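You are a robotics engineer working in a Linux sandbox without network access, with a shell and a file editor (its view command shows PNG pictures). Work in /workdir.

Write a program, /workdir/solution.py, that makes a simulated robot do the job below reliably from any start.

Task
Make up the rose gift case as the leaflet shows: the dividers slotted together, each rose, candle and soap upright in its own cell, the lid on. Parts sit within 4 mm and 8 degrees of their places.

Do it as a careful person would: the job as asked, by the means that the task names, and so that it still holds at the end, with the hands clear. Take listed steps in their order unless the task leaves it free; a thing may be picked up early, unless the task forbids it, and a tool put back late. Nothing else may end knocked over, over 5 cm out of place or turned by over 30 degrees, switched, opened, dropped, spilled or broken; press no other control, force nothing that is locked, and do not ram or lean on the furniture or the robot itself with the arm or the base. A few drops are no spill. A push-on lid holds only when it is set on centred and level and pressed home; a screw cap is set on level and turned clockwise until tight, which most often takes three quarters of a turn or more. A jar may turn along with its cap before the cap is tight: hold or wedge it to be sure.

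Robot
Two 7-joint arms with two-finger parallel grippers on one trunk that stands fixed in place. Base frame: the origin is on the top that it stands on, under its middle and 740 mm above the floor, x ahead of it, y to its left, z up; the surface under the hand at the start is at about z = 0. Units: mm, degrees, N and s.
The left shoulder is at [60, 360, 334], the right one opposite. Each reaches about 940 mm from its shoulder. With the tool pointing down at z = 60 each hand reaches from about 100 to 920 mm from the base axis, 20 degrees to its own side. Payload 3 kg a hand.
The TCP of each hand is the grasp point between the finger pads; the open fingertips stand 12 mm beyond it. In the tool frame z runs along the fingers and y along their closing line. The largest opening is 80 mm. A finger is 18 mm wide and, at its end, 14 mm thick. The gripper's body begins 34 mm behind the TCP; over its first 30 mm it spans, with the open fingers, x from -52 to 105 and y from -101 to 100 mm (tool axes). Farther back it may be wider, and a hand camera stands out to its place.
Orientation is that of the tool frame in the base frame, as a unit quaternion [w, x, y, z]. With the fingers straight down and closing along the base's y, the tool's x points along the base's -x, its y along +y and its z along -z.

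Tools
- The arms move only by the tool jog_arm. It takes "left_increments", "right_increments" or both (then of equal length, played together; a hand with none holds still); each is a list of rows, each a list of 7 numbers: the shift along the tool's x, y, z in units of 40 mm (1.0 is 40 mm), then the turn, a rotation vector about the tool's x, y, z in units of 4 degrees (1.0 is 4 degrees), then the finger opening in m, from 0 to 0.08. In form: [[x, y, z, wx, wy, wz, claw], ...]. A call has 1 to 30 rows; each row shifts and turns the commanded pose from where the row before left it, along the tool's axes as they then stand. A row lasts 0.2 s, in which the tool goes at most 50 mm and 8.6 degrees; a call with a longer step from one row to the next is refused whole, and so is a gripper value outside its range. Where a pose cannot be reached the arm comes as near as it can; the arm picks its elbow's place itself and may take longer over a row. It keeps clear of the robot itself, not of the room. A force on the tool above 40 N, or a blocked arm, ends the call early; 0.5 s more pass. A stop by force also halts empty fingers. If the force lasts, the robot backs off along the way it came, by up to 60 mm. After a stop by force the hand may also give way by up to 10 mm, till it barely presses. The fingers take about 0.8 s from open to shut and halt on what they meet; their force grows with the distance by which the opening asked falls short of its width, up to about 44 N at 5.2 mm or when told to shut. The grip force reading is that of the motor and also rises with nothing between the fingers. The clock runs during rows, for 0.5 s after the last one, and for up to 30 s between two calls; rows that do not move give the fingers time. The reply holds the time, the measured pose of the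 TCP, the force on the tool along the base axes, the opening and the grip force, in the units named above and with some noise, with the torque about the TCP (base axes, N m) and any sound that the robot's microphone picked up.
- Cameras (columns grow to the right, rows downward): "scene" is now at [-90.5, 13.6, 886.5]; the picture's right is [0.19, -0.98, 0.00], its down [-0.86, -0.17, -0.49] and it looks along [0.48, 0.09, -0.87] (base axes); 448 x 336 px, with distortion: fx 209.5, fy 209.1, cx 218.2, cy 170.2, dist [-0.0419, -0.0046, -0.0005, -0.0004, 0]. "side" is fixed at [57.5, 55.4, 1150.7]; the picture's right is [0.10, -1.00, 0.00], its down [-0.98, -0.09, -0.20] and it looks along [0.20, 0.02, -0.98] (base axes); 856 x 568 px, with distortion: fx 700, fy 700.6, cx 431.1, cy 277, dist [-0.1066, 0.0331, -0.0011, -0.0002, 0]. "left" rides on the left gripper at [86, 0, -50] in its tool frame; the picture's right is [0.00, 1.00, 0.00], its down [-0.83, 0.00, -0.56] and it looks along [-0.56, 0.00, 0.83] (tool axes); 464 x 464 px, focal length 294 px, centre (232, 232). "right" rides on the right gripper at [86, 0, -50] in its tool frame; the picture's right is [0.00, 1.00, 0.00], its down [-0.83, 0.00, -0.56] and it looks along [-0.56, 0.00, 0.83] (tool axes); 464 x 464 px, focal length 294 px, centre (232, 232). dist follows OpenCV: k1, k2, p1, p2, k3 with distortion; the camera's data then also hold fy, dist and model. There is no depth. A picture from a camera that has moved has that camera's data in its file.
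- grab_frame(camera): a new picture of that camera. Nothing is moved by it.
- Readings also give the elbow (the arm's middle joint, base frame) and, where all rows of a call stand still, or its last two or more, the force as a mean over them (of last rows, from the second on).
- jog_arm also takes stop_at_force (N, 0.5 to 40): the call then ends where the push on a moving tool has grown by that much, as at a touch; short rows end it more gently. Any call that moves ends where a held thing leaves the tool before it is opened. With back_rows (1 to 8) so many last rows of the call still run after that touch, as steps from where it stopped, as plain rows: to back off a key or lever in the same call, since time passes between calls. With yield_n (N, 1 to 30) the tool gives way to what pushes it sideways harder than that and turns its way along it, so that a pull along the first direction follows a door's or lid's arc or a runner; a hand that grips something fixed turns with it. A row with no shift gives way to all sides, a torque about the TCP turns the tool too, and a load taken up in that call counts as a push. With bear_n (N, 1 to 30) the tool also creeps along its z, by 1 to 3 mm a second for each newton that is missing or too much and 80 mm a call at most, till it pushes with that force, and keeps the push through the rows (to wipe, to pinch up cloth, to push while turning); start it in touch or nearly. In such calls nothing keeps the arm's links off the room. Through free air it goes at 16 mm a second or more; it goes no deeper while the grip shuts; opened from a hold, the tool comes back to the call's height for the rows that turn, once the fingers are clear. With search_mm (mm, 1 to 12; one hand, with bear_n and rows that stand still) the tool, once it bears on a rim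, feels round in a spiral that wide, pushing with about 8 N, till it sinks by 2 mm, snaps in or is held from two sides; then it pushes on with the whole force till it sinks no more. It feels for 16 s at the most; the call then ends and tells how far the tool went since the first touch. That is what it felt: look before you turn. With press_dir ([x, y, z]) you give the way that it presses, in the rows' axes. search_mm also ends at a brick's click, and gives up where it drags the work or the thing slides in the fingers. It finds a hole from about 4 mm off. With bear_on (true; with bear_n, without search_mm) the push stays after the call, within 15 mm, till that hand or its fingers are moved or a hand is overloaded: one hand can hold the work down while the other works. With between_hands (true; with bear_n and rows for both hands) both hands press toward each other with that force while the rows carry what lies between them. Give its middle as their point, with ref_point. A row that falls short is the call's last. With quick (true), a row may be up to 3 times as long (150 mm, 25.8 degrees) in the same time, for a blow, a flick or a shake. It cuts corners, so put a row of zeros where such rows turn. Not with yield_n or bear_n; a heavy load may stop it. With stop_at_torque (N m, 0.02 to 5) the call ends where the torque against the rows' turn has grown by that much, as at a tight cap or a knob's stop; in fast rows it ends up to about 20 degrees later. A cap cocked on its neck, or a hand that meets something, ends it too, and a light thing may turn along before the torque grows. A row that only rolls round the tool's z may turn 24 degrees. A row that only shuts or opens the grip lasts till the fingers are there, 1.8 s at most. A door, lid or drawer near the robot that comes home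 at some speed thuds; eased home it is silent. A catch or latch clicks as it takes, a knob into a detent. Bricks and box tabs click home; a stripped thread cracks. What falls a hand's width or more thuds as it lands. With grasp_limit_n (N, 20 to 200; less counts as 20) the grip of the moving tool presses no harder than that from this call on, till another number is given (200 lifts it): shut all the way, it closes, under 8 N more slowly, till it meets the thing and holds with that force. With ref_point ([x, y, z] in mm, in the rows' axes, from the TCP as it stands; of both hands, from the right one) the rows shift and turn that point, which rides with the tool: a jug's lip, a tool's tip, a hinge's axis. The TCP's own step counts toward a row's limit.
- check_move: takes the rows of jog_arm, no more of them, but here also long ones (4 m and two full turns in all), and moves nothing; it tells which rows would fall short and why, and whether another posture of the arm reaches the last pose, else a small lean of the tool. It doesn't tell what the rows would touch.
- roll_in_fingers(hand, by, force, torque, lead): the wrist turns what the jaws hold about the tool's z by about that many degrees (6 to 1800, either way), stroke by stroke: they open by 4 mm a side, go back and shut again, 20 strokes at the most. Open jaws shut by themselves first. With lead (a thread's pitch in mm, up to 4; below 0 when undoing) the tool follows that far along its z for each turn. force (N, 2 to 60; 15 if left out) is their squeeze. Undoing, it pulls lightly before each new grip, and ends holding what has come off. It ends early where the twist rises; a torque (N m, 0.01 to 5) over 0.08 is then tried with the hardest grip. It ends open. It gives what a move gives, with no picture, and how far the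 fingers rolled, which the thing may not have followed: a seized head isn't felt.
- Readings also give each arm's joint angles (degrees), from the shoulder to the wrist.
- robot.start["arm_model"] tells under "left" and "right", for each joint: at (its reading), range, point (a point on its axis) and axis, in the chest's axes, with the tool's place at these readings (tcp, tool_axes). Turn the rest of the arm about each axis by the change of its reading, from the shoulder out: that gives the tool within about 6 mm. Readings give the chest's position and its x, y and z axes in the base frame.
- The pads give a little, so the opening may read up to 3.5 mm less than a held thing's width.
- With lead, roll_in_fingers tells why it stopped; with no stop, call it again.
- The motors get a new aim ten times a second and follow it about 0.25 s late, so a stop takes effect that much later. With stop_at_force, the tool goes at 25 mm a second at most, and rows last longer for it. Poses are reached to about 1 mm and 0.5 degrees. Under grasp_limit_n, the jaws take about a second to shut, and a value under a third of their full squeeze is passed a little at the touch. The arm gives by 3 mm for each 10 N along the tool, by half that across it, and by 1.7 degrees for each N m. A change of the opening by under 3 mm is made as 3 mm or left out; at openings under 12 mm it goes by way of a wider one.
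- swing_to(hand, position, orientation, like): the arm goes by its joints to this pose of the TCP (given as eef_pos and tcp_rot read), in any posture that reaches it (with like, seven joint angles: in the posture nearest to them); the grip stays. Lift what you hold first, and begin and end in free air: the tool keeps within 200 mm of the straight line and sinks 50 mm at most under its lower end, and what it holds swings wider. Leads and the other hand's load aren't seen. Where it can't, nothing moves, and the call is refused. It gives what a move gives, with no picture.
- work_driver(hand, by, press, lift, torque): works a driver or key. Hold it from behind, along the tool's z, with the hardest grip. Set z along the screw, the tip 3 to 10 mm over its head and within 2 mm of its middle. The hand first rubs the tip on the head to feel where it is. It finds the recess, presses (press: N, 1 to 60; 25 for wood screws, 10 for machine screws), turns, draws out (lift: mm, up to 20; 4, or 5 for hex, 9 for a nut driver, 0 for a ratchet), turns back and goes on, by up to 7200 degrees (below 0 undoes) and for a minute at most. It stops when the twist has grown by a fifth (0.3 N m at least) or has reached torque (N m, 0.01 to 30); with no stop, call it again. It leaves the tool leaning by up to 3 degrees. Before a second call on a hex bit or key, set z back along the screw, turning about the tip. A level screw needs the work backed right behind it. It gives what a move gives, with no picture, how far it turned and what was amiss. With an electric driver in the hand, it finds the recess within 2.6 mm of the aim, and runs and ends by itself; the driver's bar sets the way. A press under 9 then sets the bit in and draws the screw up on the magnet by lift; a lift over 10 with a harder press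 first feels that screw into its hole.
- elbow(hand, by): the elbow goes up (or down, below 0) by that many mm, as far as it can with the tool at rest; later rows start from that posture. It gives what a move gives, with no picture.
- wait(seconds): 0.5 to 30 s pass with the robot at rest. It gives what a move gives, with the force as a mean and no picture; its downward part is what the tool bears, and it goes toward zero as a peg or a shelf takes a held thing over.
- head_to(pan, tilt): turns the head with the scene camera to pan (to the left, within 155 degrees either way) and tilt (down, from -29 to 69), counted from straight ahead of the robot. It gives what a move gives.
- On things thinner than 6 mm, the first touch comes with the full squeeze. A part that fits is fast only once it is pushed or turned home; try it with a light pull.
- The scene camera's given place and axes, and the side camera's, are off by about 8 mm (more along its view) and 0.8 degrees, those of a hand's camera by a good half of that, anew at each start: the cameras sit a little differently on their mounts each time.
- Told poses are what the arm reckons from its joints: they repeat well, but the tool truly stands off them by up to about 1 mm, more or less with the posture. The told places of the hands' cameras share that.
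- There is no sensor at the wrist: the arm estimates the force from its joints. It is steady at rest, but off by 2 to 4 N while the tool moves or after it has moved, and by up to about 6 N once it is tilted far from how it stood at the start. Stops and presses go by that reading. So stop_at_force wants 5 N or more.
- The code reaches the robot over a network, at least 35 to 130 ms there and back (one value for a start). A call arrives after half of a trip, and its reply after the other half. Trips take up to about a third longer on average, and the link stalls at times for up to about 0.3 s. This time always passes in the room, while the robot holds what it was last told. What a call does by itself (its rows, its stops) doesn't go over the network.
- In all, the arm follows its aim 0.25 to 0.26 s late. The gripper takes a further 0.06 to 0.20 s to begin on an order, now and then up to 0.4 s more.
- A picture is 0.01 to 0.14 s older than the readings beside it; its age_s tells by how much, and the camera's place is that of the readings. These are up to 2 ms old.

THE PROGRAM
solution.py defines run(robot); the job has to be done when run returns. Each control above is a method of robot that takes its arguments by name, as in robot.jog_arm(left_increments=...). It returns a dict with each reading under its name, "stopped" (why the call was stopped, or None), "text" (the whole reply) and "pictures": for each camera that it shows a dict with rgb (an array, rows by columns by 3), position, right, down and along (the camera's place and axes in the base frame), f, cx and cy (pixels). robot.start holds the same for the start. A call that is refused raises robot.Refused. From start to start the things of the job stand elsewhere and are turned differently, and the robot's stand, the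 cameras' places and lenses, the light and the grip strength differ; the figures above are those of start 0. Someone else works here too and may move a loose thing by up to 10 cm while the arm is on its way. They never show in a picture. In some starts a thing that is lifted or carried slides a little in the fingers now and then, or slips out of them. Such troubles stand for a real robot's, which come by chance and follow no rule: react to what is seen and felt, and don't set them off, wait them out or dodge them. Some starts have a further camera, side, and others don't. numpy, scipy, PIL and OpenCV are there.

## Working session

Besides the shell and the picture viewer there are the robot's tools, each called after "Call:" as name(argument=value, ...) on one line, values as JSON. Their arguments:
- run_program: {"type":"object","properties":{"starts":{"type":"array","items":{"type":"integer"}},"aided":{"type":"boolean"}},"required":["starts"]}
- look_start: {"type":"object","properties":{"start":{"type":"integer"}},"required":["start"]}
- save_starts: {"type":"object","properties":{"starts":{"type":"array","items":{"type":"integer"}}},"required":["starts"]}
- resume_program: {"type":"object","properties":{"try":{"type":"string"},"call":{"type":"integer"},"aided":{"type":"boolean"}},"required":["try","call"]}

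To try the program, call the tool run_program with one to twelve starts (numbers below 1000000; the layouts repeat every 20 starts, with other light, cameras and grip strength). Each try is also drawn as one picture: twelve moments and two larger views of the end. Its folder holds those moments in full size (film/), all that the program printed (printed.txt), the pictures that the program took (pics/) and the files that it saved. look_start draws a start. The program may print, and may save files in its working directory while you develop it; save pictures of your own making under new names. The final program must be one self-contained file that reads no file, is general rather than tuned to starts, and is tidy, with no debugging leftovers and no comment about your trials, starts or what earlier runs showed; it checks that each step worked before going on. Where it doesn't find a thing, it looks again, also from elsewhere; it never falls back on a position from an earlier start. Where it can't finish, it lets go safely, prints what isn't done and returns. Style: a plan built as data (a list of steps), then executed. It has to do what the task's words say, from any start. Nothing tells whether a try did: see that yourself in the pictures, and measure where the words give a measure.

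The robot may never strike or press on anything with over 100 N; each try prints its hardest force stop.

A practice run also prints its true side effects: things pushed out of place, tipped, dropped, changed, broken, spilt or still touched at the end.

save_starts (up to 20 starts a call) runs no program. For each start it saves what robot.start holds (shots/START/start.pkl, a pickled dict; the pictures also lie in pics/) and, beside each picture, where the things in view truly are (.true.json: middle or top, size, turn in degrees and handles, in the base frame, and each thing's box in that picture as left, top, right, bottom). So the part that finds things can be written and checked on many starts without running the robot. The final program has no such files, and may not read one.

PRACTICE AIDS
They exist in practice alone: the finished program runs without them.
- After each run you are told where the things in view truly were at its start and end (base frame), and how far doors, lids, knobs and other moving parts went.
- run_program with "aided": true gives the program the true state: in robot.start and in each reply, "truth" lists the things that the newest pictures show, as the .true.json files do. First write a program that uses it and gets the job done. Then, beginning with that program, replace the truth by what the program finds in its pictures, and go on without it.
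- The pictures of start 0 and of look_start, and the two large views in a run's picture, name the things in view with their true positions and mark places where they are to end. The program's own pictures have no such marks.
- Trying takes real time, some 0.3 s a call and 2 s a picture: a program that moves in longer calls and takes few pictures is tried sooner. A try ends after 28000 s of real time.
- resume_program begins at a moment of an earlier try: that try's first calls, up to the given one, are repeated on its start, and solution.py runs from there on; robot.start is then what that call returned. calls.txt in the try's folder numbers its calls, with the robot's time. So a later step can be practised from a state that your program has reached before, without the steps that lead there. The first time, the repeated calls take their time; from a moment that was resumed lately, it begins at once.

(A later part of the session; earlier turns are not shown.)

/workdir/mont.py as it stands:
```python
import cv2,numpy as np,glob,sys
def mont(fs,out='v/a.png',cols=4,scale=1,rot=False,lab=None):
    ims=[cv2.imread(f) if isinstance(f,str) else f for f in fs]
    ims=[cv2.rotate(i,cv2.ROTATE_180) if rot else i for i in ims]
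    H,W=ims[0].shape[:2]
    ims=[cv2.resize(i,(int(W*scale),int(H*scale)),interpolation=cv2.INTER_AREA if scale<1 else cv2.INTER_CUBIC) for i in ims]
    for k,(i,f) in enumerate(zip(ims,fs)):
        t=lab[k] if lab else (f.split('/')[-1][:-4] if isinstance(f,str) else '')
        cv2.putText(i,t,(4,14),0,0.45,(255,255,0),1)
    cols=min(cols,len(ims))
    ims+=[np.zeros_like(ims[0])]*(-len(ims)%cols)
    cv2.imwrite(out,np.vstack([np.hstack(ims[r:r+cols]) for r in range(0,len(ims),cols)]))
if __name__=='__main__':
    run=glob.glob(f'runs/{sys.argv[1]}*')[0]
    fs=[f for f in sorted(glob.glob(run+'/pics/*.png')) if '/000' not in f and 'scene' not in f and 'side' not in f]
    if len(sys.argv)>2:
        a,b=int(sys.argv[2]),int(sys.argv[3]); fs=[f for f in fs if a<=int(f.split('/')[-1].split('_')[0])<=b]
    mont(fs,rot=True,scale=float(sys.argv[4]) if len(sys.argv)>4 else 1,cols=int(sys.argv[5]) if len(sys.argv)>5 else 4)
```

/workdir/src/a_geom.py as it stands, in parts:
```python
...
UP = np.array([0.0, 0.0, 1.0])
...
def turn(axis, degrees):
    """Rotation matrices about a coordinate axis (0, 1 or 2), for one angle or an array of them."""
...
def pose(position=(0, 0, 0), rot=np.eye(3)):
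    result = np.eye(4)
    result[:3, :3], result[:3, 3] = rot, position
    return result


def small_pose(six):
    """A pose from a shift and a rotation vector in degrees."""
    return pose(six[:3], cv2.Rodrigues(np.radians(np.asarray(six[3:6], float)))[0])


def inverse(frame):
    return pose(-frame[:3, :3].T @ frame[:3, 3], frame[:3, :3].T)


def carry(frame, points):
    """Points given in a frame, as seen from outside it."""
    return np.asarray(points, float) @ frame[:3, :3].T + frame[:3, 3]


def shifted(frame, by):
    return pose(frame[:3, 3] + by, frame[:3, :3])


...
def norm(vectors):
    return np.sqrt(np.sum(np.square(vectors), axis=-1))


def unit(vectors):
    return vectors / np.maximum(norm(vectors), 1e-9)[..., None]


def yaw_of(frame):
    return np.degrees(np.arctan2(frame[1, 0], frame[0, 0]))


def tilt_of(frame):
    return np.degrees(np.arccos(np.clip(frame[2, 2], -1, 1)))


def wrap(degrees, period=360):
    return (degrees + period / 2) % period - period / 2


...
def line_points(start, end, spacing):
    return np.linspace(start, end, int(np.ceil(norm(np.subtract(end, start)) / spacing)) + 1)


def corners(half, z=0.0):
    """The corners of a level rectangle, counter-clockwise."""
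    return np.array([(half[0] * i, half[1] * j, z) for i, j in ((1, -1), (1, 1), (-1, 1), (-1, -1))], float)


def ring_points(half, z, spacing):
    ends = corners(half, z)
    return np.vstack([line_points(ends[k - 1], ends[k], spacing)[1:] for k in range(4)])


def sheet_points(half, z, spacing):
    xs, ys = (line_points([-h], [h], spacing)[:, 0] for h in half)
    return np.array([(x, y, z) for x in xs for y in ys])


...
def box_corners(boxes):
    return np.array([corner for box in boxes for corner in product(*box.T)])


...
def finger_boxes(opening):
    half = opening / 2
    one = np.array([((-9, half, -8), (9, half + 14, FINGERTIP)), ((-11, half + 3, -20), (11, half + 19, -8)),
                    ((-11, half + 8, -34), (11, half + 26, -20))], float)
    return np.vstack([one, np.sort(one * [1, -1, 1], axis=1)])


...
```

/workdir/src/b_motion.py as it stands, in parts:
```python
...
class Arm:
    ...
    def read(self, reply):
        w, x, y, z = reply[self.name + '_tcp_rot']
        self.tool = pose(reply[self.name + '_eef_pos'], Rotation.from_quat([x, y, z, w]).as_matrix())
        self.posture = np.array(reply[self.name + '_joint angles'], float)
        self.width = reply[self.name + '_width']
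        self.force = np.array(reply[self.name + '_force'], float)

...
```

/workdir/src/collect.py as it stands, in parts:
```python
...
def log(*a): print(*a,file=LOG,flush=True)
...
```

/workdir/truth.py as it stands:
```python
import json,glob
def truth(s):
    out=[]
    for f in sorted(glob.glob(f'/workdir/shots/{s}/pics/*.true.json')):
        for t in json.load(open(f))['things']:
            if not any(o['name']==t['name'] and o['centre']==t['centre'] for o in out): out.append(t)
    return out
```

View /workdir/v/a.png

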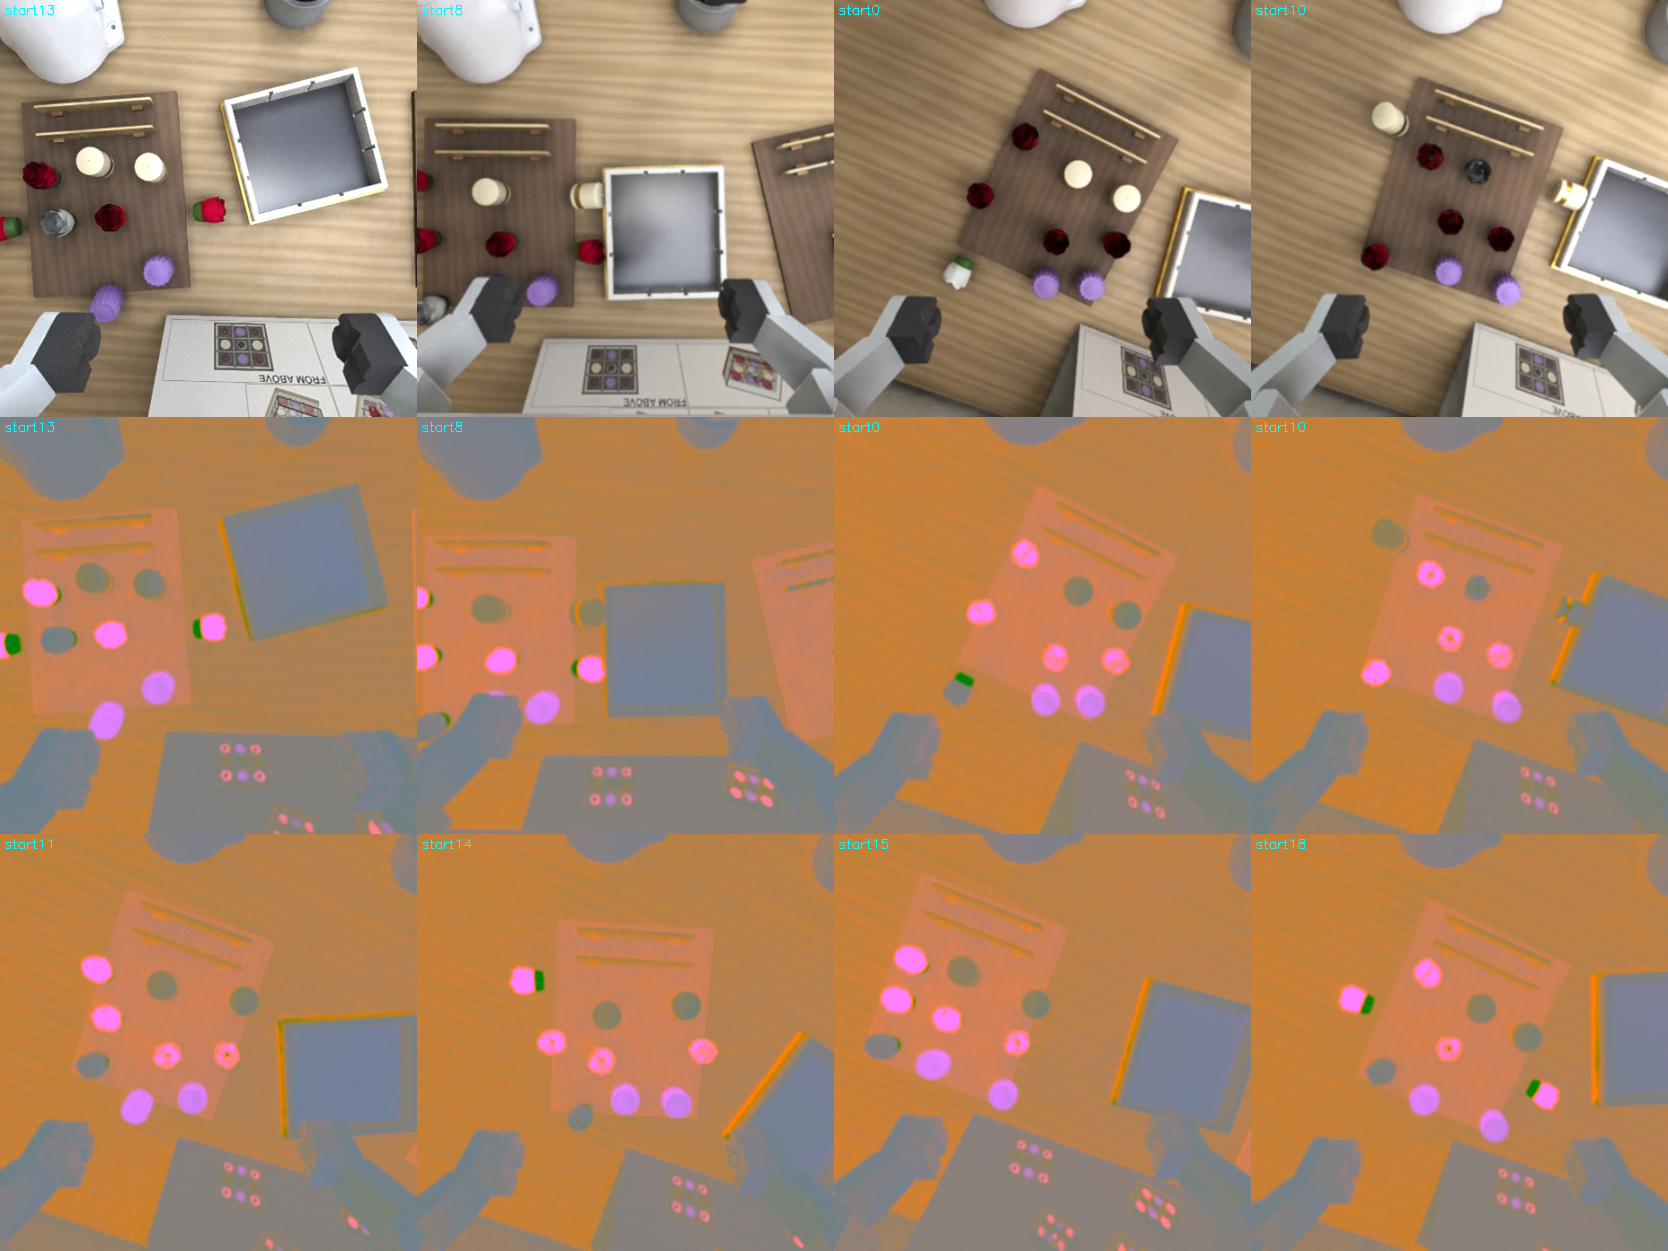

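```bash
cd /workdir && cat > e2.py <<'E'
import pickle,json,glob,collections
exec(open('src/a_geom.py').read())
def cam(p): return pose(p['position'],np.array([p['right'],p['down'],p['along']]).T)
def proj(p,P):
    L=carry(inverse(cam(p)),P);return L[...,:2]/L[...,2:]*294+231.5
np.set_printoptions(linewidth=200,suppress=True)
for r in sorted(glob.glob('runs/00[56]*/data.pkl')):
    D=pickle.load(open(r,'rb'));S=collections.defaultdict(list)
    for d in D['data']:
        if d['hand']!='right': continue
        im=cv2.GaussianBlur(d['pic']['rgb'].astype('f4'),(0,0),.8)
        ab=np.dstack([np.log((im[...,0]+4)/(im[...,1]+4)),np.log((im[...,2]+4)/(im[...,1]+4)),im.max(2)/100])
        S['fing'].append(np.median(np.vstack([ab[405:420,10:25].reshape(-1,3),ab[405:420,-25:-10].reshape(-1,3)]),0))
        m=(ab[...,0]>.1)&(ab[...,1]<-.2)&(ab[...,0]<.3)&(ab[...,0]+ab[...,1]<-.03)
        if m.mean()>.1: S['wood'].append(np.median(ab[m],0))
        m=(ab[...,0]>.15)&(ab[...,1]<-.05)&(ab[...,0]<.4)&(ab[...,0]+ab[...,1]>.03)
        if m.mean()>.1: S['mat'].append(np.median(ab[m],0))
        for t in D['truth']:
            if t['name'] in('rose bloom','votive candle','round soap'):
                uv=proj(d['pic'],np.array(t['centre'])+[0,0,10]).round().astype(int)
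                if 20<uv[0]<444 and 20<uv[1]<310:
                    v=np.median(ab[uv[1]-5:uv[1]+6,uv[0]-5:uv[0]+6].reshape(-1,3),0)
                    S[t['name'][-4:]+('w' if t['name'][0:2]=='ro' and t['name'][2]=='s' and v[0]<.25 else '')].append(v)
    print(r[9:-9].ljust(8),' '.join(f"{k} {np.round(np.mean(S[k],0)[:2]*100).astype(int)}±{np.round(np.std(S[k],0)[:2]*100).astype(int)}" for k in('fing','wood','mat','ndle','soap','loom','loomw')))
E
python3 e2.py
```

```text
start13  fing [-2  2]±[2 3] wood [ 14 -24]±[1 2] mat [ 18 -13]±[0 0] ndle [ 1 -7]±[1 4] soap [22 46]±[3 2] loom [245 110]±[44 56] loomw [-8 -9]±[11 16]
start8   fing [ 0 -1]±[2 3] wood [ 15 -26]±[1 2] mat [ 19 -15]±[0 0] ndle [  3 -14]±[2 2] soap [21 44]±[2 3] loom [210  82]±[78 63] loomw [ 0 -5]±[1 3]
start0   fing [ 1 -1]±[2 2] wood [ 17 -27]±[1 2] mat [ 21 -17]±[0 0] ndle [  4 -14]±[2 2] soap [23 43]±[2 3] loom [188  43]±[49 36] loomw [ 1 -4]±[0 3]
start10  fing [ 0 -1]±[2 4] wood [ 15 -25]±[1 2] mat [ 20 -16]±[0 0] ndle [  7 -26]±[ 7 22] soap [22 43]±[2 3] loom [204  56]±[34 39] loomw [ 0 -4]±[0 3]
numpy/_core/fromnumeric.py:3860: RuntimeWarning: Mean of empty slice.
  return _methods._mean(a, axis=axis, dtype=dtype,
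numpy/_core/_methods.py:144: RuntimeWarning: invalid value encountered in scalar divide
  ret = ret.dtype.type(ret / rcount)
Traceback (most recent call last):
  File "/workdir/e2.py", line 24, in <module>
    print(r[9:-9].ljust(8),' '.join(f"{k} {np.round(np.mean(S[k],0)[:2]*100).astype(int)}±{np.round(np.std(S[k],0)[:2]*100).astype(int)}" for k in('fing','wood','mat','ndle','soap','loom','loomw')))
                           ~~~~~~~~^^^^^^^^^^^^^^^^^^^^^^^^^^^^^^^^^^^^^^^^^^^^^^^^^^^^^^^^^^^^^^^^^^^^^^^^^^^^^^^^^^^^^^^^^^^^^^^^^^^^^^^^^^^^^^^^^^^^^^^^^^^^^^^^^^^^^^^^^^^^^^^^^^^^^^^^^^^^^^^^^^
  File "/workdir/e2.py", line 24, in <genexpr>
    print(r[9:-9].ljust(8),' '.join(f"{k} {np.round(np.mean(S[k],0)[:2]*100).astype(int)}±{np.round(np.std(S[k],0)[:2]*100).astype(int)}" for k in('fing','wood','mat','ndle','soap','loom','loomw')))
                                                    ~~~~~~~~~~~~~~~^^^^
IndexError: invalid index to scalar variable.
```

```bash
cd /workdir && sed -i "s/'loom','loomw')))/'loom','loomw') if S[k]))/; s/if d\['hand'\]!='right': continue/if d['hand']!=HAND: continue/; s/^np.set_print/import sys;HAND=sys.argv[1]\nnp.set_print/" e2.py && python3 e2.py right | tail -8; python3 e2.py left | cut -c1-85
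```

```text
start11  fing [-1 -1]±[1 2] wood [ 15 -27]±[1 2] ndle [  2 -13]±[2 3] soap [22 43]±[2 3] loom [179  46]±[57 40] loomw [ 0 -7]±[1 5]
start14  fing [ 2 -3]±[2 3] wood [ 18 -28]±[1 2] mat [ 22 -18]±[0 0] ndle [  5 -16]±[1 2] soap [23 40]±[2 2] loom [186  54]±[73 56] loomw [ 3 -7]±[1 3]
start15  fing [ 2 -1]±[2 4] wood [ 17 -25]±[1 2] mat [ 22 -16]±[0 1] ndle [  4 -13]±[2 2] soap [24 45]±[2 3] loom [169  36]±[55 36] loomw [ 2 -5]±[0 3]
start18  fing [ 0 -2]±[2 3] wood [ 16 -26]±[1 2] ndle [  3 -14]±[1 3] soap [22 43]±[2 3] loom [226  83]±[51 60] loomw [ 1 -7]±[1 2]
start2   fing [ 2 -1]±[1 2] wood [ 19 -27]±[1 2] mat [ 23 -18]±[0 0] ndle [  4 -12]±[3 4] soap [26 43]±[1 2] loom [208  70]±[63 55] loomw [ 4 -7]±[1 5]
start4   fing [0 1]±[1 2] wood [ 17 -26]±[1 2] mat [ 21 -17]±[0 0] ndle [  5 -15]±[3 3] soap [24 46]±[2 3] loom [166  40]±[77 41] loomw [ 1 -3]±[0 3]
start5   fing [ 4 -3]±[1 2] wood [ 20 -29]±[1 3] mat [ 25 -20]±[0 0] ndle [  7 -16]±[1 3] soap [28 44]±[2 3] loom [198  53]±[55 48] loomw [  2 -18]±[ 4 18]
start9   fing [-1  1]±[2 4] wood [ 15 -25]±[1 2] mat [ 20 -16]±[0 0] ndle [  1 -10]±[1 2] soap [21 45]±[2 3] loom [171  36]±[52 32] loomw [ 0 -2]±[0 1]
start13  fing [3 1]±[2 3] wood [ 19 -24]±[0 1] mat [ 23 -15]±[0 0] loom [278 147]±[7 
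start8   fing [ 1 -1]±[1 2] wood [ 18 -27]±[0 1] mat [ 22 -18]±[0 0] ndle [  7 -19]±[
start0   fing [ 1 -3]±[1 2] wood [ 17 -28]±[0 1] ndle [  3 -16]±[2 1] soap [25 42]±[1
start10  fing [1 1]±[2 2] wood [ 17 -24]±[0 1] mat [ 22 -17]±[0 0] ndle [  3 -12]±[2 
start11  fing [-2  4]±[1 2] wood [ 15 -23]±[1 1] mat [ 18 -13]±[0 0] ndle [ 0 -1]±[0 
start14  fing [0 5]±[1 3] wood [ 18 -23]±[1 2] mat [ 20 -10]±[0 1] ndle [ 0 -2]±[0 0]
start15  fing [0 2]±[1 2] wood [ 16 -25]±[1 1] mat [ 21 -15]±[0 0]
start18  fing [ 4 -4]±[2 2] wood [ 20 -29]±[0 1] mat [ 24 -19]±[0 0] ndle [  8 -18]±[
start2   fing [1 0]±[1 1] wood [ 17 -25]±[0 0] ndle [  2 -11]±[2 2]
start4   fing [1 0]±[1 2] wood [ 18 -26]±[0 1] mat [ 21 -16]±[0 0] ndle [ 0 -6]±[0 0]
start5   fing [-2  1]±[2 2] wood [ 15 -25]±[0 0]
start9   fing [1 2]±[2 2] wood [ 18 -25]±[1 1] mat [ 22 -16]±[1 1] ndle [ 0 -1]±[0 0]
```

```bash
cd /workdir && cat > e2.py <<'E'
import pickle,json,glob
exec(open('src/a_geom.py').read())
from mont import mont
def cam(p): return pose(p['position'],np.array([p['right'],p['down'],p['along']]).T)
ims=[]
for r,k in (('0',7),('14',8),('10',7),('4',7)):
    D=pickle.load(open(f'runs/006_start{r}/data.pkl','rb'));d=D['data'][k]
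    im=cv2.GaussianBlur(d['pic']['rgb'].astype('f4'),(0,0),.7)+4
    a=np.log(im[...,0]/im[...,1]);b=np.log(im[...,2]/im[...,1])
    ims.append(np.dstack([(-b*300).clip(0,255)]*3).astype('u1'))
for r,k in (('0',7),('14',8),('10',7),('4',7)):
    D=pickle.load(open(f'runs/006_start{r}/data.pkl','rb'));d=D['data'][k]
    im=cv2.GaussianBlur(d['pic']['rgb'].astype('f4'),(0,0),.7)+4
    ims.append(np.dstack([((im[...,1]-im[...,2])*2.5).clip(0,255)]*3).astype('u1'))
mont(ims,cols=4,scale=.9)
E
python3 e2.py; cat runs/006_start5/printed.txt | head -30; ls runs/006_start5
```

```text
calls.txt
data.pkl
film
film.png
log.txt
pics
printed.txt
solution.py
```

View /workdir/v/a.png

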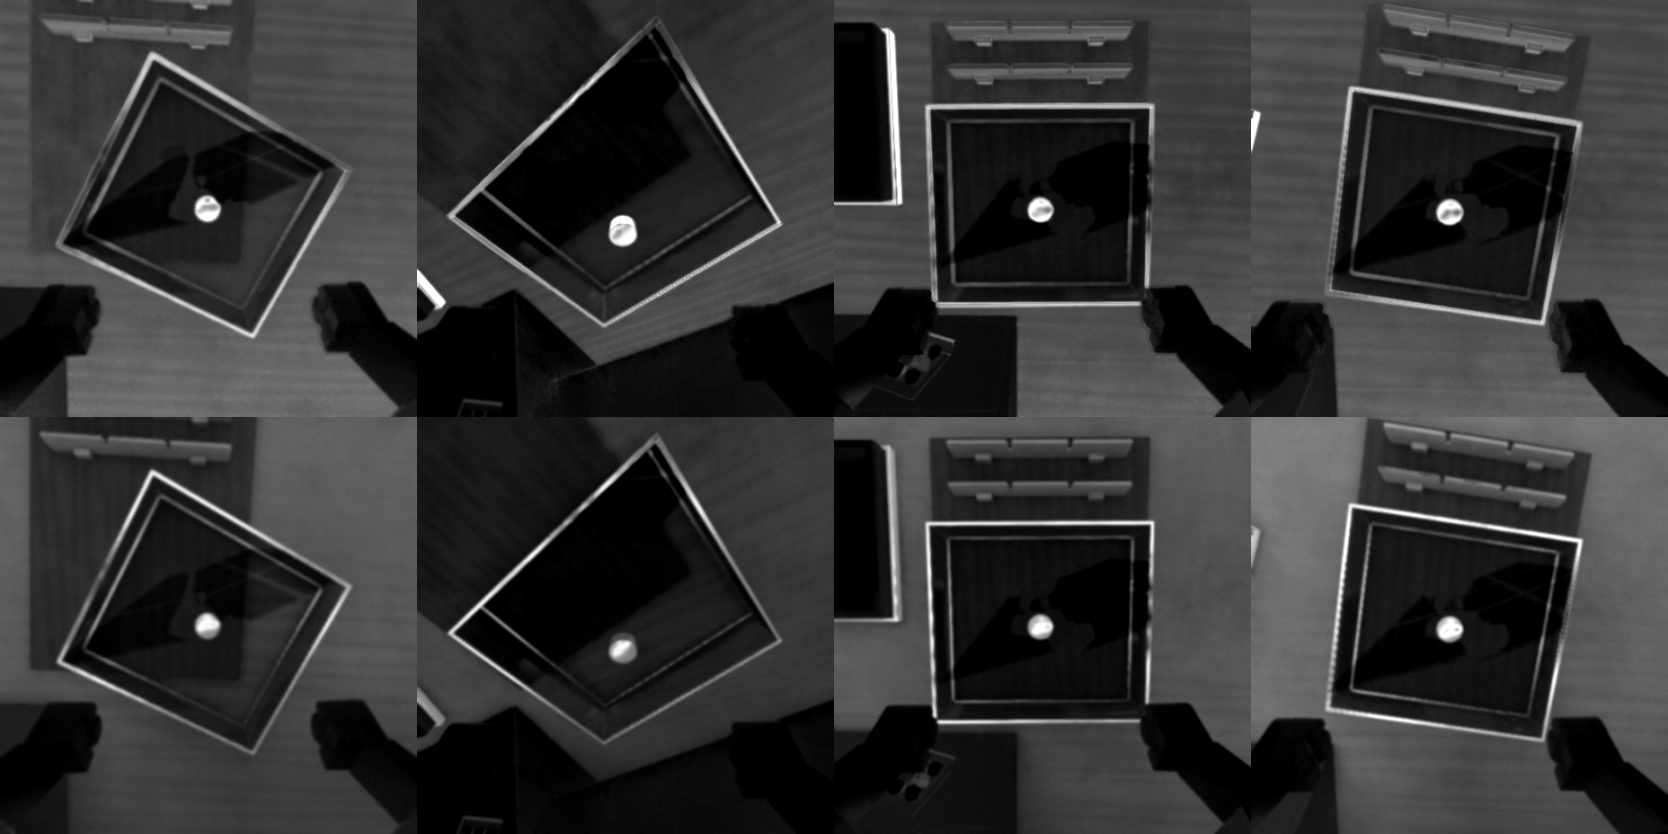

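```bash
cd /workdir && python3 -c "
from truth import truth
import collections
S=collections.defaultdict(set)
for s in range(20):
    for t in truth(s): S[t['name']].add(tuple(t['size']))
for k,v in S.items(): print(k,v)
"
cat > src/c_parts.py <<'E'


# ---------------------------------------------------------------- the parts
# Each part's frame stands in the middle of its foot, with x along its length.

MAT_TOP = 8.0
CASE_INSIDE, CASE_RIM, CASE_FOOT = (90.0, 81.0), (97.2, 88.2), (104.0, 95.0)
CASE_TOP, CASE_FLOOR = 31.0, 5.5
CELL = np.array([61.0, 55.0])
DIVIDERS = {'long divider': 93.0, 'short divider': 84.0}  # half lengths
DIVIDER_HEIGHT, DIVIDER_THICKNESS = 26.0, 3.0
LID_SIDES, LID_FRAME, LID_TOP = (103.0, 94.0), (101.5, 92.5), 60.0
KNOB_RADIUS, KNOB_TOP = 10.0, 80.0
LEAFLET_HALF, LEAFLET_TOP, LEAFLET_LEAN = 210.0, 265.0, 0.55
ROSE = [(0, 14), (11, 15.5), (18, 18), (28, 19.5), (37, 19.5), (41, 12)]
PROFILES = {  # height and radius of the round parts
    'red rose': np.array(ROSE, float), 'white rose': np.array(ROSE, float),
    'candle': np.array([(0, 18), (2, 19), (35, 19), (36, 18)], float),
    'soap': np.array([(0, 20), (3, 20.5), (30, 19), (38, 17)], float)}
WAIST = 20.0  # about half the height of each of them


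def circle_points(radius, z, count):
    return carry(pose(z * UP), turn(2, np.arange(count) * 360 / count)[:, :, 0] * radius)


def surface_points(kind):
    """Points that cover a part closely enough for no finger to fit between them."""
    if kind in PROFILES:
        heights, radii = PROFILES[kind].T
        rings = [circle_points(np.interp(z, heights, radii), z, 14) for z in np.linspace(0, heights[-1], 6)]
        return np.vstack(rings + [circle_points(7, z, 4) for z in heights[[0, -1]]])
    if kind in DIVIDERS:
        return np.vstack([ring_points((DIVIDERS[kind], DIVIDER_THICKNESS / 2), z, 7)
                          for z in np.linspace(0, DIVIDER_HEIGHT, 3)])
    if kind == 'case':
        return np.vstack([ring_points(CASE_INSIDE, CASE_TOP, 7), ring_points(CASE_RIM, CASE_TOP, 7),
                          ring_points(CASE_FOOT, 14, 7), sheet_points(CASE_INSIDE, CASE_FLOOR, 12)])
    if kind == 'lid':
        return np.vstack([sheet_points(LID_SIDES, LID_TOP, 11), circle_points(KNOB_RADIUS, KNOB_TOP, 8)]
                         + [ring_points(LID_SIDES, z, 11) for z in np.linspace(0, LID_TOP, 6)])
    return np.vstack([line_points((z * LEAFLET_LEAN, -LEAFLET_HALF, z), (z * LEAFLET_LEAN, LEAFLET_HALF, z), 13)
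                      for z in np.linspace(0, LEAFLET_TOP, 24)])


@dataclass(eq=False)
class Thing:
    kind: str
    frame: np.ndarray

    def middle(self):
        height = WAIST if self.kind in PROFILES else DIVIDER_HEIGHT / 2 if self.kind in DIVIDERS else 0
        return carry(self.frame, height * UP)

    def points(self):
        return carry(self.frame, surface_points(self.kind))
E
cat > src/d_vision.py <<'E'


# ---------------------------------------------------------------- pictures

TINTS = {  # 100 log(red / green) and 100 log(blue / green), which shade does not change
    'wood': (17, -27), 'mat': (21, -16), 'wax': (4, -14), 'white': (0, -2), 'slate': (-3, 10),
    'purple': (23, 43), 'red': (70, 10), 'green': (-30, -45), 'gold': (25, -60)}
BODY_TINTS = {'red rose': ('red',), 'white rose': ('white', 'wax'), 'candle': ('wax', 'white'), 'soap': ('purple',)}
FOOT_TINTS = {'red rose': ('green',), 'white rose': ('green',), 'candle': ('gold',), 'soap': ()}


def blurred(picture):
    return cv2.GaussianBlur(picture['rgb'].astype(np.float32), (0, 0), 0.7)


def tint_of(rgb):
    return 100 * np.log((rgb[..., ::2] + 4) / (rgb[..., 1:2] + 4))


def sample(image, pixels):
    """The values of an image at some pixels, 0 outside it."""
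    grid = np.ascontiguousarray(pixels, np.float32)
    grid = grid.reshape(len(grid), -1, 2)
    return cv2.remap(image, grid, None, cv2.INTER_LINEAR).reshape(pixels.shape[:-1] + image.shape[2:])


class View:
    """A picture from the camera on a hand."""

    def __init__(self, picture, arm):
        self.arm, self.tool, self.width = arm, arm.tool, arm.width
        self.told = pose(picture['position'], np.array([picture[axis] for axis in ('right', 'down', 'along')]).T)
        self.focal, self.centre = picture['f'], np.array([picture['cx'], picture['cy']]) - 0.5
        self.rgb = blurred(picture)
        self.blue = self.rgb[..., 2].copy()
        self.gold = 30 * (np.sqrt(self.rgb[..., 1] + 4) - np.sqrt(self.blue + 4))
        self.tint = tint_of(self.rgb)
        self.refresh()

    def refresh(self):
        """Applies what is known of the camera's true place and colour cast."""
        self.camera = self.told @ small_pose(self.arm.lens)
        self.eye = self.camera[:3, 3]
        gaps = norm(self.tint[..., None, :] - np.float32(self.arm.cast + np.array(list(TINTS.values()))))
        self.labels = gaps.argmin(-1).astype(np.uint8)
        fingers = self.covered([carry(self.tool, box_corners([box])) for box in finger_boxes(self.width)], 8)
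        self.free = 1 - fingers

    def pixels(self, points):
        """Pixels of points that are given in the camera's frame."""
        return self.centre + self.focal * points[..., :2] / np.maximum(points[..., 2:], 1.0)

    def project(self, points):
        return self.pixels(carry(inverse(self.camera), points))

    def covered(self, solids, margin):
        """The pixels that some convex solids, given by their points, cover."""
        mask = np.zeros(self.blue.shape, np.uint8)
        for solid in solids:
            hull = cv2.convexHull(self.project(solid).clip(-4000, 4000).astype(np.int32))
            cv2.fillConvexPoly(mask, hull, 1)
            cv2.polylines(mask, [hull], True, 1, 2 * margin + 1)
        return mask.astype(np.float32)

    def mask(self, *tints):
        return np.isin(self.labels, [list(TINTS).index(name) for name in tints]).astype(np.float32)

    def shows(self, points):
        return sample(self.free, self.project(np.atleast_2d(points))) > 0.99


def colour_cast(views):
    """How far a camera shifts the tints, judged by the table top."""
    tints, cast = np.vstack([view.tint[::4, ::4].reshape(-1, 2) for view in views]), np.zeros(2)
    for _ in range(6):
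        offsets = np.vstack([tints - TINTS['wood'], tints - TINTS['mat']])
        cast = np.median(offsets[norm(offsets - cast) < 6], axis=0)
    return cast


class Chart:
    """A grid over the table, onto which pictures are laid."""

    def __init__(self, step, low=(90.0, -800.0), high=(720.0, 800.0)):
        self.step = step
        self.places = np.stack(np.meshgrid(*(np.arange(a, b, step) for a, b in zip(low, high)), indexing='ij'), -1)

    def lay(self, views, image_of, z):
        """The mean of some images over a level plane, and where any of them shows it."""
        points = np.dstack([self.places, np.full(self.places.shape[:2], z)])
        total, count = np.zeros((2,) + points.shape[:2], np.float32)
        for view in views:
            pixels = view.project(points)
            weight = sample(view.free, pixels)
            total += weight * sample(image_of(view), pixels)
            count += weight
        return total / np.maximum(count, 1e-3), np.minimum(count, 1)

    def mean_over(self, layer, points):
        """For each place, the mean of a layer over some points laid out around that place."""
        cells = np.round(points[:, :2] / self.step).astype(int)
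        reach = np.abs(cells).max(0)
        kernel = np.zeros(2 * reach + 1, np.float32)
        np.add.at(kernel, tuple((cells + reach).T), 1 / len(points))
        return cv2.filter2D(layer, -1, kernel, borderType=cv2.BORDER_CONSTANT)

    def best_places(self, rate, yaws, count=1, apart=25.0):
        """The level frames that rate highest, with their ratings; `rate` gives a layer for each rotation."""
        ratings = np.array([rate(turn(2, yaw)) for yaw in yaws])
        best, found = ratings.max(0), []
        for _ in range(count):
            cell = np.unravel_index(best.argmax(), best.shape)
            found.append((best[cell], pose([*self.places[cell], 0], turn(2, yaws[ratings[:, *cell].argmax()]))))
            best[norm(self.places - self.places[cell]) < apart] = -np.inf
        return found


# ---------------------------------------------------------------- fitting parts with straight edges

def edge_marks(points, along, outward):
    """Points on an edge of a part, each with the edge's direction and the way to its darker side."""
    return np.stack(np.broadcast_arrays(np.atleast_2d(points), along, outward), 1).astype(float)


def rectangle_marks(half, z, sign=1):
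    ends = corners(half, z)
    return np.vstack([edge_marks(line_points(a, b, 4)[2:-2], unit(b - a), sign * np.cross(unit(b - a), UP))
                      for a, b in zip(np.roll(ends, 1, axis=0), ends)])


def match_marks(view, image, seen, marks, reach, ridge):
    """Searches across each mark for a step, or for a ridge that many mm wide.

    `seen` is the part's pose in the camera's frame. Returns which were found, where, and the normals."""
    points, along, outward = marks.transpose(1, 0, 2)
    local = carry(seen, points)
    pixels = view.pixels(local)
    normals = unit(view.pixels(carry(seen, points + 0.5 * along)) - pixels)[:, ::-1] * [1, -1]
    normals[np.sum((view.pixels(carry(seen, points + 0.5 * outward)) - pixels) * normals, 1) < 0] *= -1
    offsets = np.arange(-reach, reach + 0.1, 0.25)

    def profile(shift):
        return sample(image, pixels[:, None] + (offsets + shift)[..., None] * normals[:, None])

    if ridge:
        half = np.maximum(ridge * view.focal / np.maximum(local[:, 2:], 30) / 2, 1.0)
        strength = (profile(-half / 2) + profile(half / 2) - profile(-half - 1.5) - profile(half + 1.5)) / 2
    else:
        strength = profile(-1.0) - profile(1.0)
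    best = strength.argmax(1)
    middle = np.clip(best, 1, len(offsets) - 2)
    before, peak, after = (strength[np.arange(len(best)), middle + k] for k in (-1, 0, 1))
    shifts = offsets[middle] + 0.125 * (before - after) / np.minimum(before - 2 * peak + after, -1e-6)
    shown = (local[:, 2] > 20) & (sample(view.free, pixels + np.array([-4, 4])[:, None, None] * normals).min(0) > 0.99)
    return shown, shown & (best == middle) & (peak > 8), pixels + shifts[:, None] * normals, normals


@dataclass
class Fit:
    values: np.ndarray
    shares: np.ndarray  # for each view, the share of the marks in sight that lie on an edge
    counts: np.ndarray  # and their number


def fit_marks(views, channel, marks, seen, spread, reaches, ridge=0.0, weights=1.0):
    """Fits some values, which start at 0 and may be off by `spread`, so that marks lie on the edges seen.

    `seen(values, view)` is the part's pose in that view's camera frame."""
    values, spread = np.zeros(len(spread)), np.array(spread, float)

    def errors(x):
        return [np.sum((view.pixels(carry(seen(x, view), marks[:, 0])) - pixels) * normals, 1)
                for view, (_, _, pixels, normals) in zip(views, matches)]

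    for reach in reaches:
        matches = [match_marks(view, getattr(view, channel), seen(values, view), marks, reach, ridge)
                   for view in views]
        used = np.concatenate([match[1] * weights for match in matches])
        for _ in range(4):
            error = np.concatenate(errors(values))
            slopes = np.array([np.concatenate(errors(values + 0.01 * axis)) - error
                               for axis in np.eye(len(values))]) / 0.01
            weighted = slopes * used / (1 + (error / (0.25 * reach + 0.2)) ** 2)
            values = values - np.linalg.solve(weighted @ slopes.T + np.diag(spread ** -2.0),
                                              weighted @ error + values * spread ** -2.0)
    counts = np.array([np.sum(match[1] & (np.abs(error) < 1.5)) for match, error in zip(matches, errors(values))])
    return Fit(values, counts / np.maximum([match[0].sum() for match in matches], 1), counts)


def level_change(values):
    """A pose from a shift in x and y and a turn about z."""
    return pose([values[0], values[1], 0], turn(2, values[2]))


CASE_MARKS = np.vstack([rectangle_marks(CASE_RIM, CASE_TOP), rectangle_marks(CASE_INSIDE, CASE_TOP, -1)])
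LID_MARKS = np.vstack([rectangle_marks(LID_FRAME, LID_TOP - 1), rectangle_marks(LID_FRAME, 1)])


def spot_case(views):
    """Where the case about is, by its white rim."""
    chart = Chart(3.0)
    blue, _ = chart.lay(views, lambda view: view.blue / (cv2.blur(view.blue, (41, 41)) + 10), CASE_TOP)
    inside, rim, outside = (ring_points(np.add(CASE_INSIDE, grown), 0, 2) for grown in (-9, 3.5, 13))

    def rate(rot):
        return 3 * chart.mean_over(blue, rim @ rot.T) - chart.mean_over(blue, np.vstack([inside, outside, outside])
                                                                         @ rot.T) * 3

    return chart.best_places(rate, np.arange(0, 180, 3))[0][1]


def fit_case(views, frame, reaches=(8, 4, 2, 2)):
    fit = fit_marks(views, 'blue', CASE_MARKS, lambda x, view: inverse(view.camera) @ frame @ level_change(x),
                    [20, 20, 10], reaches)
    return frame @ level_change(fit.values), fit


def fit_lens(views, frame):
    """Fits the case's place together with the error of the camera's mounting."""
    lens = views[0].arm.lens

    def seen(x, view):
        return inverse(view.told @ small_pose(lens + x[3:])) @ frame @ level_change(x)

    fit = fit_marks(views, 'blue', CASE_MARKS, seen, [20, 20, 10, 6, 6, 10, 1, 1, 1], (14, 10, 7, 5, 3, 2, 2))
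    return frame @ level_change(fit.values), lens + fit.values[3:], fit


def spot_leaflet(views):
    """Where the leaflet's foot is, by its edge against the table."""
    chart = Chart(4.0, high=(760.0, 800.0))
    paper, seen = chart.lay(views, lambda view: view.mask('white', 'wax', 'slate'), 0)
    paper = (paper - 0.5) * seen
    sheet = sheet_points((12, LEAFLET_HALF - 4), 0, 4)
    beside = np.vstack([sheet_points((12, 10), 0, 4) + (16, side * (LEAFLET_HALF + 22), 0) for side in (1, -1)])

    def rate(rot):
        return (chart.mean_over(paper, (sheet + (14, 0, 0)) @ rot.T) - 0.2 * chart.mean_over(paper, beside @ rot.T)
                - chart.mean_over(paper, (sheet * (0.5, 1, 1) - (8, 0, 0)) @ rot.T))

    return chart.best_places(rate, np.arange(-20, 21, 2))[0]


def spot_lid(views, z):
    """Where the lid about is, by its gold frame and knob, if it stands at that height."""
    chart = Chart(3.0)
    ridges, _ = chart.lay(views, lambda view: cv2.blur(view.gold, (3, 3)) - cv2.blur(view.gold, (15, 15)), z + LID_TOP)
    gold, _ = chart.lay(views, lambda view: view.mask('gold'), z + KNOB_TOP - 5)
    knob = chart.mean_over(gold, sheet_points((6, 6), 0, 3))
    frame = ring_points(LID_FRAME, 0, 2)
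    rating, place = chart.best_places(lambda rot: chart.mean_over(ridges.clip(-10, 20), frame @ rot.T) / 15 + knob,
                                      np.arange(0, 180, 3))[0]
    return rating, shifted(place, z * UP)


def fit_lid(views, frame, spread, reaches=(10, 7, 4, 3, 2)):
    fit = fit_marks(views, 'gold', LID_MARKS, lambda x, view: inverse(view.camera) @ frame @ small_pose(x),
                    spread, reaches, ridge=3.0)
    return frame @ small_pose(fit.values), fit
E
cat > dev.py <<'E'
import pickle,glob,time,sys
for f in('a_geom','b_motion','c_parts','d_vision'): exec(open(f'src/{f}.py').read())
from mont import mont
np.set_printoptions(linewidth=200,suppress=True,precision=2)
class FA:
    def __init__(s): s.lens=np.zeros(6);s.cast=np.zeros(2)
def load(r):
    D=pickle.load(open(r,'rb'));A={'left':FA(),'right':FA()};V={'left':[],'right':[]}
    for d in D['data']:
        a=A[d['hand']];a.tool=d['tool'];a.width=d['width'];v=View(d['pic'],a);v.tag=d['tag'];v.raw=d['pic']['rgb'];V[d['hand']].append(v)
    T={}
    for t in D['truth']: T.setdefault(t['name'],[]).append(t)
    return A,V,T
def tagged(V,*t): return [v for v in V if v.tag in t]
RUNS=sorted(glob.glob('runs/00[56]*/data.pkl'))
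def dots(im,v,P,c=(0,255,0),k=1):
    for p in (v.project(P)+.5)*k-.5:
        if abs(p).max()<3000: cv2.circle(im,tuple((p*8).round().astype(int)),4,c,-1,shift=3)
def bgr(v,k=1): return cv2.resize(v.raw[...,::-1],None,fx=k,fy=k,interpolation=cv2.INTER_CUBIC)
E
cat > e3.py <<'E'
exec(open('dev.py').read())
cal={}
for r in RUNS:
    A,V,T=load(r);t0=time.time()
    for h in('left','right'):
        S=tagged(V[h],'survey');A[h].cast=colour_cast(S)
        c0=spot_case(S)
        c,lens,fit=fit_lens(S[1:]+tagged(V[h],'case'),c0);A[h].lens=lens
        for v in V[h]: v.refresh()
        t=T['gift case'][0]
        print(r[9:-9],h[0],A[h].cast.round(),(c0[:2,3]-t['centre'][:2]),(c[:2,3]-t['centre'][:2]),round(wrap(yaw_of(c)-t['yaw'],180),1),lens,fit.shares)
        cal[r,h]=(A[h].cast,lens,c)
    q,L=spot_leaflet(tagged(V['left']+V['right'],'survey'));t=T.get('gift case leaflet',[dict(centre=[0,0],yaw=0)])[0]
    q2,l0=spot_lid(tagged(V['left'],'survey'),8);l,fit=fit_lid(tagged(V['left'],'lid','survey'),l0,[10,10,4,4,4,10]);tl=T['clear case lid'][0]
    print('     leaflet',round(q,2),L[:2,3]-t['centre'][:2],yaw_of(L).round(),t['yaw'],'lid',round(q2,2),l0[:2,3]-tl['centre'][:2],carry(l,40*UP)-tl['centre'],round(wrap(yaw_of(l)-tl['yaw'],180),1),tilt_of(l).round(1),tl['tilt'],fit.shares,round(time.time()-t0,1))
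pickle.dump(cal,open('v/cal.pkl','wb'))
E
python3 e3.py
```

```text
gift case {(208.0, 190.0, 31.0)}
long divider {(186.0, 3.0, 26.0)}
short divider {(168.0, 3.0, 26.0)}
votive candle {(38.0, 37.0, 40.0)}
rose bloom {(41.0, 40.0, 42.0)}
round soap {(41.0, 40.0, 38.0)}
clear case lid {(206.0, 188.0, 80.0)}
gift case leaflet {(420.0, 193.0, 265.0)}
gift case trimmings board {(240.0, 300.0, 17.0)}
start13 l [2. 3.] [ 6. -4.] [-0.31 -0.85] 0.3 [ 1.76 -3.19  4.9   0.43  0.14  0.16] [0.9  0.97 0.9  0.95 0.95 0.84]
start13 r [-3.  2.] [ 3. 11.] [ 0.48 -0.5 ] -0.1 [-1.6  -1.89 11.25  0.31 -0.66  0.26] [0.82 0.91 0.87 0.89 0.96 0.72]
     leaflet 0.99 [-95.   6.] -2.0 -91.0 lid 1.64 [ 0. -1.] [-0.77 -2.86  1.21] -0.2 2.3 4 [0.84 0.82 0.68] 5.2
start8 l [0. 1.] [-4. -4.] [-0.18  0.41] 0.4 [ 0.19  0.71  9.44 -0.34 -0.11 -0.22] [0.82 0.97 0.89 0.97 0.91 0.96]
start8 r [-2. -0.] [-4. -4.] [ 0.43 -0.02] 0.7 [ 2.07  3.73 -5.48  0.01 -0.12 -0.23] [0.93 0.97 0.86 0.97 0.94 0.95]
     leaflet 0.94 [-99.   2.] 0.0 -90.0 lid 1.39 [-4.  0.] [-0.49 -0.08 -2.24] -0.3 3.0 3 [0.66 0.51 0.59 0.67] 5.6
start0 l [-0. -0.] [-4. -4.] [0.74 0.04] -0.4 [-0.5   2.72  2.72 -0.26  0.65  0.23] [0.82 0.89 0.96 0.92 0.97 0.97]
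start0 r [ 0. -2.] [ 2. -1.] [1.28 0.85] -0.5 [-0.4  -2.31 -2.21 -0.32  0.11 -0.36] [0.95 0.83 0.97 0.95 0.98 0.96]
     leaflet 0.99 [-97.   7.] -2.0 -92.0 lid 1.55 [ 0. -2.] [-0.74 -1.52 -2.  ] 0.1 3.5 4 [0.64 0.52 0.   0.68 0.66] 4.7
start10 l [-1.  4.] [ 1. -1.] [-0.75  0.14] -0.4 [ 0.98  1.15 -1.36  0.03  0.21  0.44] [0.8  0.96 0.98 0.93 0.98 0.97]
start10 r [-1. -0.] [4. 2.] [-0.59  0.59] -0.4 [-2.73 -2.71 -7.08 -0.08 -0.07  0.32] [0.84 0.94 0.96 0.85 0.97 0.95]
     leaflet 0.96 [-98.   4.] -2.0 -91.0 lid 1.7 [-2.  1.] [-0.59  0.03 -0.6 ] -0.2 0.3 0 [0.85 0.71 0.81 0.86 0.61] 5.2
start11 l [-3.  6.] [-6. -1.] [ 0.64 -0.01] -0.3 [-3.47  4.72  7.9  -0.05  0.49 -0.18] [0.78 0.85 0.97 0.85 0.83 0.95]
start11 r [-2. -2.] [ -3. -10.] [-1.12 -0.68] -0.3 [ 4.43  2.01 -2.79 -0.06  0.28  0.13] [0.93 0.82 0.97 0.93 0.82 0.96]
     leaflet 1.0 [526.   8.] 2.0 0 lid 1.73 [-1. -3.] [ 0.13 -0.2  -1.58] -0.0 0.8 0 [0.92 0.66 0.6  0.77 0.73] 5.4
start14 l [-5. -2.] [ 5. -3.] [ 0.68 -0.04] 0.2 [ 3.84 -1.66  6.82  0.27 -0.21  0.36] [0.92 0.91 0.98 0.9  0.97 0.97]
start14 r [ 1. -3.] [-4. -3.] [-0.32 -0.14] 0.1 [ 0.89 -2.98 -3.67 -0.65  0.05  0.3 ] [0.96 0.87 0.98 0.93 0.97 0.98]
     leaflet 0.91 [-101.    5.] 0.0 -90.0 lid 1.61 [-2. -2.] [-0.33 -0.09 -2.44] -0.1 1.3 3 [0.68 0.94 0.07 0.66 0.66] 5.8
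start15 l [-1.  3.] [-3. -6.] [-0.39 -0.04] 0.2 [ 2.82 -2.91  6.32 -0.56  0.41  0.06] [0.74 0.86 0.97 0.92 0.96 0.97]
start15 r [0. 1.] [ 0. -3.] [0.88 0.12] 0.4 [-1.24  2.39 -6.07 -0.02 -0.01  0.18] [0.95 0.93 0.98 0.93 0.96 0.96]
     leaflet 0.95 [-96.   6.] -2.0 -91.0 lid 1.47 [-1. -1.] [-1.19 -1.42 -1.15] -0.5 2.7 4 [0.86 0.74 0.62 0.76 0.5 ] 4.5
start18 l [ 3. -2.] [2. 1.] [ 0.32 -0.75] 0.6 [-1.61 -5.57  1.29 -0.45  0.12 -0.28] [0.71 0.95 0.94 0.84 0.82 0.95]
start18 r [-1. -2.] [ 5. -2.] [-1.08 -0.85] 0.6 [-0.6  -4.85 -4.49 -0.01 -0.12 -0.02] [0.87 0.93 0.97 0.9  0.8  0.94]
     leaflet 0.92 [-100.    2.] 0.0 -90.0 lid 1.64 [0. 0.] [-0.01 -1.15  0.02] -0.5 1.7 0 [0.9  0.86 0.58 0.71 0.62] 6.4
start2 l [-1.  2.] [-4.  0.] [-0.75  1.54] 0.1 [ 1.77  1.09 -0.58 -0.18  0.19  0.04] [0.72 0.86 0.97 0.91 0.91 0.96]
start2 r [ 2. -1.] [-1.  0.] [ 0.89 -0.99] -0.1 [ 0.66  0.22  8.17 -0.32 -0.05  0.29] [0.96 0.95 0.97 0.88 0.96 0.96]
     leaflet 0.95 [-97.   1.] -2.0 -91.0 lid 1.77 [0. 1.] [-0.98  0.31 -1.61] -0.1 1.2 0 [0.71 0.89 0.74 0.74 0.71] 5.6
start4 l [1. 1.] [-1. -8.] [-0.66 -0.11] 0.4 [ 7.45 -0.01  6.47  0.2   0.06 -0.33] [0.45 0.94 0.97 0.89 0.82 0.96]
start4 r [-0. -1.] [-1.  4.] [ 0.93 -0.81] -0.1 [ 1.33  1.42 10.19 -0.01 -0.44 -0.23] [0.87 0.94 0.96 0.92 0.96 0.97]
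     leaflet 0.92 [-97.  -6.] 2.0 -90.0 lid 1.81 [-3. -2.] [-0.28 -0.38 -2.25] 0.7 1.2 0 [0.74 0.68 0.43 0.71 0.57] 5.3
start5 l [-2.  3.] [ 7. -3.] [ 0.06 -0.35] 0.2 [ 2.36 -2.52  5.37  0.55 -0.28  0.22] [0.6  0.85 0.97 0.77 0.93 0.98]
start5 r [ 2. -0.] [-2. -9.] [0.27 0.78] 0.1 [2.06 4.11 6.87 0.02 0.86 0.39] [0.96 0.96 0.99 0.79 0.94 0.94]
     leaflet 0.97 [-95.   2.] -2.0 -91.0 lid 1.88 [0. 1.] [-0.28 -0.35 -2.46] -0.4 0.4 0 [0.79 0.75 0.68 0.72 0.72] 5.8
start9 l [1. 4.] [0. 2.] [ 0.11 -1.  ] 0.2 [-0.7  -3.24 -1.48 -0.69  0.   -0.04] [0.84 0.94 0.97 0.86 0.97 0.97]
start9 r [-1.  0.] [ 3. -4.] [-1.02  0.14] 0.3 [ 0.88 -0.73 -8.74  0.14  0.09 -0.14] [0.94 0.96 0.97 0.94 0.96 0.95]
     leaflet 0.91 [-96.   4.] -2.0 -91.0 lid 1.66 [ 1. -2.] [ 0.67 -0.97 -1.51] -0.2 1.6 3 [0.92 0.79 0.62 0.71 0.6 ] 5.5
```

```bash
cd /workdir && cat >> dev.py <<'E'
def loadcal(r):
    cal=pickle.load(open('v/cal.pkl','rb'));A,V,T=load(r)
    for h in A:
        A[h].cast,A[h].lens,c=cal[r,h]
        for v in V[h]: v.refresh()
    return A,V,T,c
def crop(v,P,mm,size=300,pts=None):
    c=v.project(np.array(P,float));z=norm(v.eye-P);k=size/(mm*294/z)
    M=np.array([[k,0,size/2-k*c[0]],[0,k,size/2-k*c[1]]]);im=cv2.warpAffine(v.raw[...,::-1],M,(size,size),flags=cv2.INTER_CUBIC)
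    if pts is not None:
        for p in (v.project(pts)-c)*k+size/2: cv2.circle(im,tuple((p*8).round().astype(int)),5,(0,255,0),-1,shift=3)
    return im
E
cat > e3.py <<'E'
exec(open('dev.py').read())
ims=[]
for r in RUNS:
    A,V,T,c=loadcal(r);t=T['clear case lid'][0]
    if t['tilt']: continue
    vs=tagged(V['left'],'lid','survey');l0=pose([*t['centre'][:2],8],turn(2,t['yaw']))
    out=[]
    for z in(59,1):
        x=np.array([0,0,0,0,101.5,92.5])
        base=rectangle_marks(LID_FRAME,0)
        def seen(x,v): return inverse(v.camera)@l0@level_change(x)@pose((z+x[3])*UP)@np.diag([1+x[4]/101.5,1+x[5]/92.5,1,1])
        f=fit_marks(vs,'gold',base,seen,[5]*6,(6,4,3,2,2),ridge=3.)
        out.append(np.r_[f.values+[0,0,0,z,101.5,92.5],f.shares.mean()])
    print(r[9:-9],*out)
    if len(ims)<4:
        K=carry(l0@level_change(out[0]),70*UP)
        for v in (tagged(V['left'],'lid')[-1],tagged(V['left'],'survey')[-1] if 0 else V['left'][1]):
            ims.append(crop(v,K,60,pts=np.vstack([circle_points(10,z,12) for z in(-10,10)])+K))
for r in RUNS[2:4]:
    A,V,T,c=loadcal(r)
    for h,n in(('left','long divider'),('right','short divider')):
        t=T[n][0];F=pose(t['centre'],turn(2,t['yaw']));P=carry(F,[t['size'][0]/2-30,0,0])
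        vs=[v for v in V[h] if v.shows(P)[0] and abs((v.eye-P)@F[:3,1])>90];v=min(vs,key=lambda v:norm(v.eye-P));ims.append(crop(v,P,90))
mont(ims,cols=4)
E
python3 e3.py
```

```text
start10 [  0.36  -0.49  -0.19  55.57 101.69  92.75   0.8 ] [  0.3   -0.35  -0.18   3.59 101.58  92.46   0.9 ]
start11 [ -0.33  -0.24   0.02  54.72 102.05  93.07   0.9 ] [ -0.27  -0.25   0.05   2.76 101.75  92.66   0.9 ]
start18 [ -0.24   0.27  -0.37  55.01 101.95  92.9    0.87] [ -0.37   0.33  -0.38   3.15 101.8   92.48   0.99]
start2 [ -0.76  -0.81   0.02  54.73 101.88  93.01   0.94] [ -0.85  -0.79   0.09   3.34 101.58  92.39   0.92]
start4 [  0.65  -0.19   0.79  55.47 101.64  92.55   0.77] [  0.61  -1.25   0.66   3.   101.7   93.41   0.8 ]
start5 [  0.21   0.46  -0.39  55.5  101.74  92.76   0.92] [  0.02   0.47  -0.4    3.42 101.52  92.48   0.92]
```

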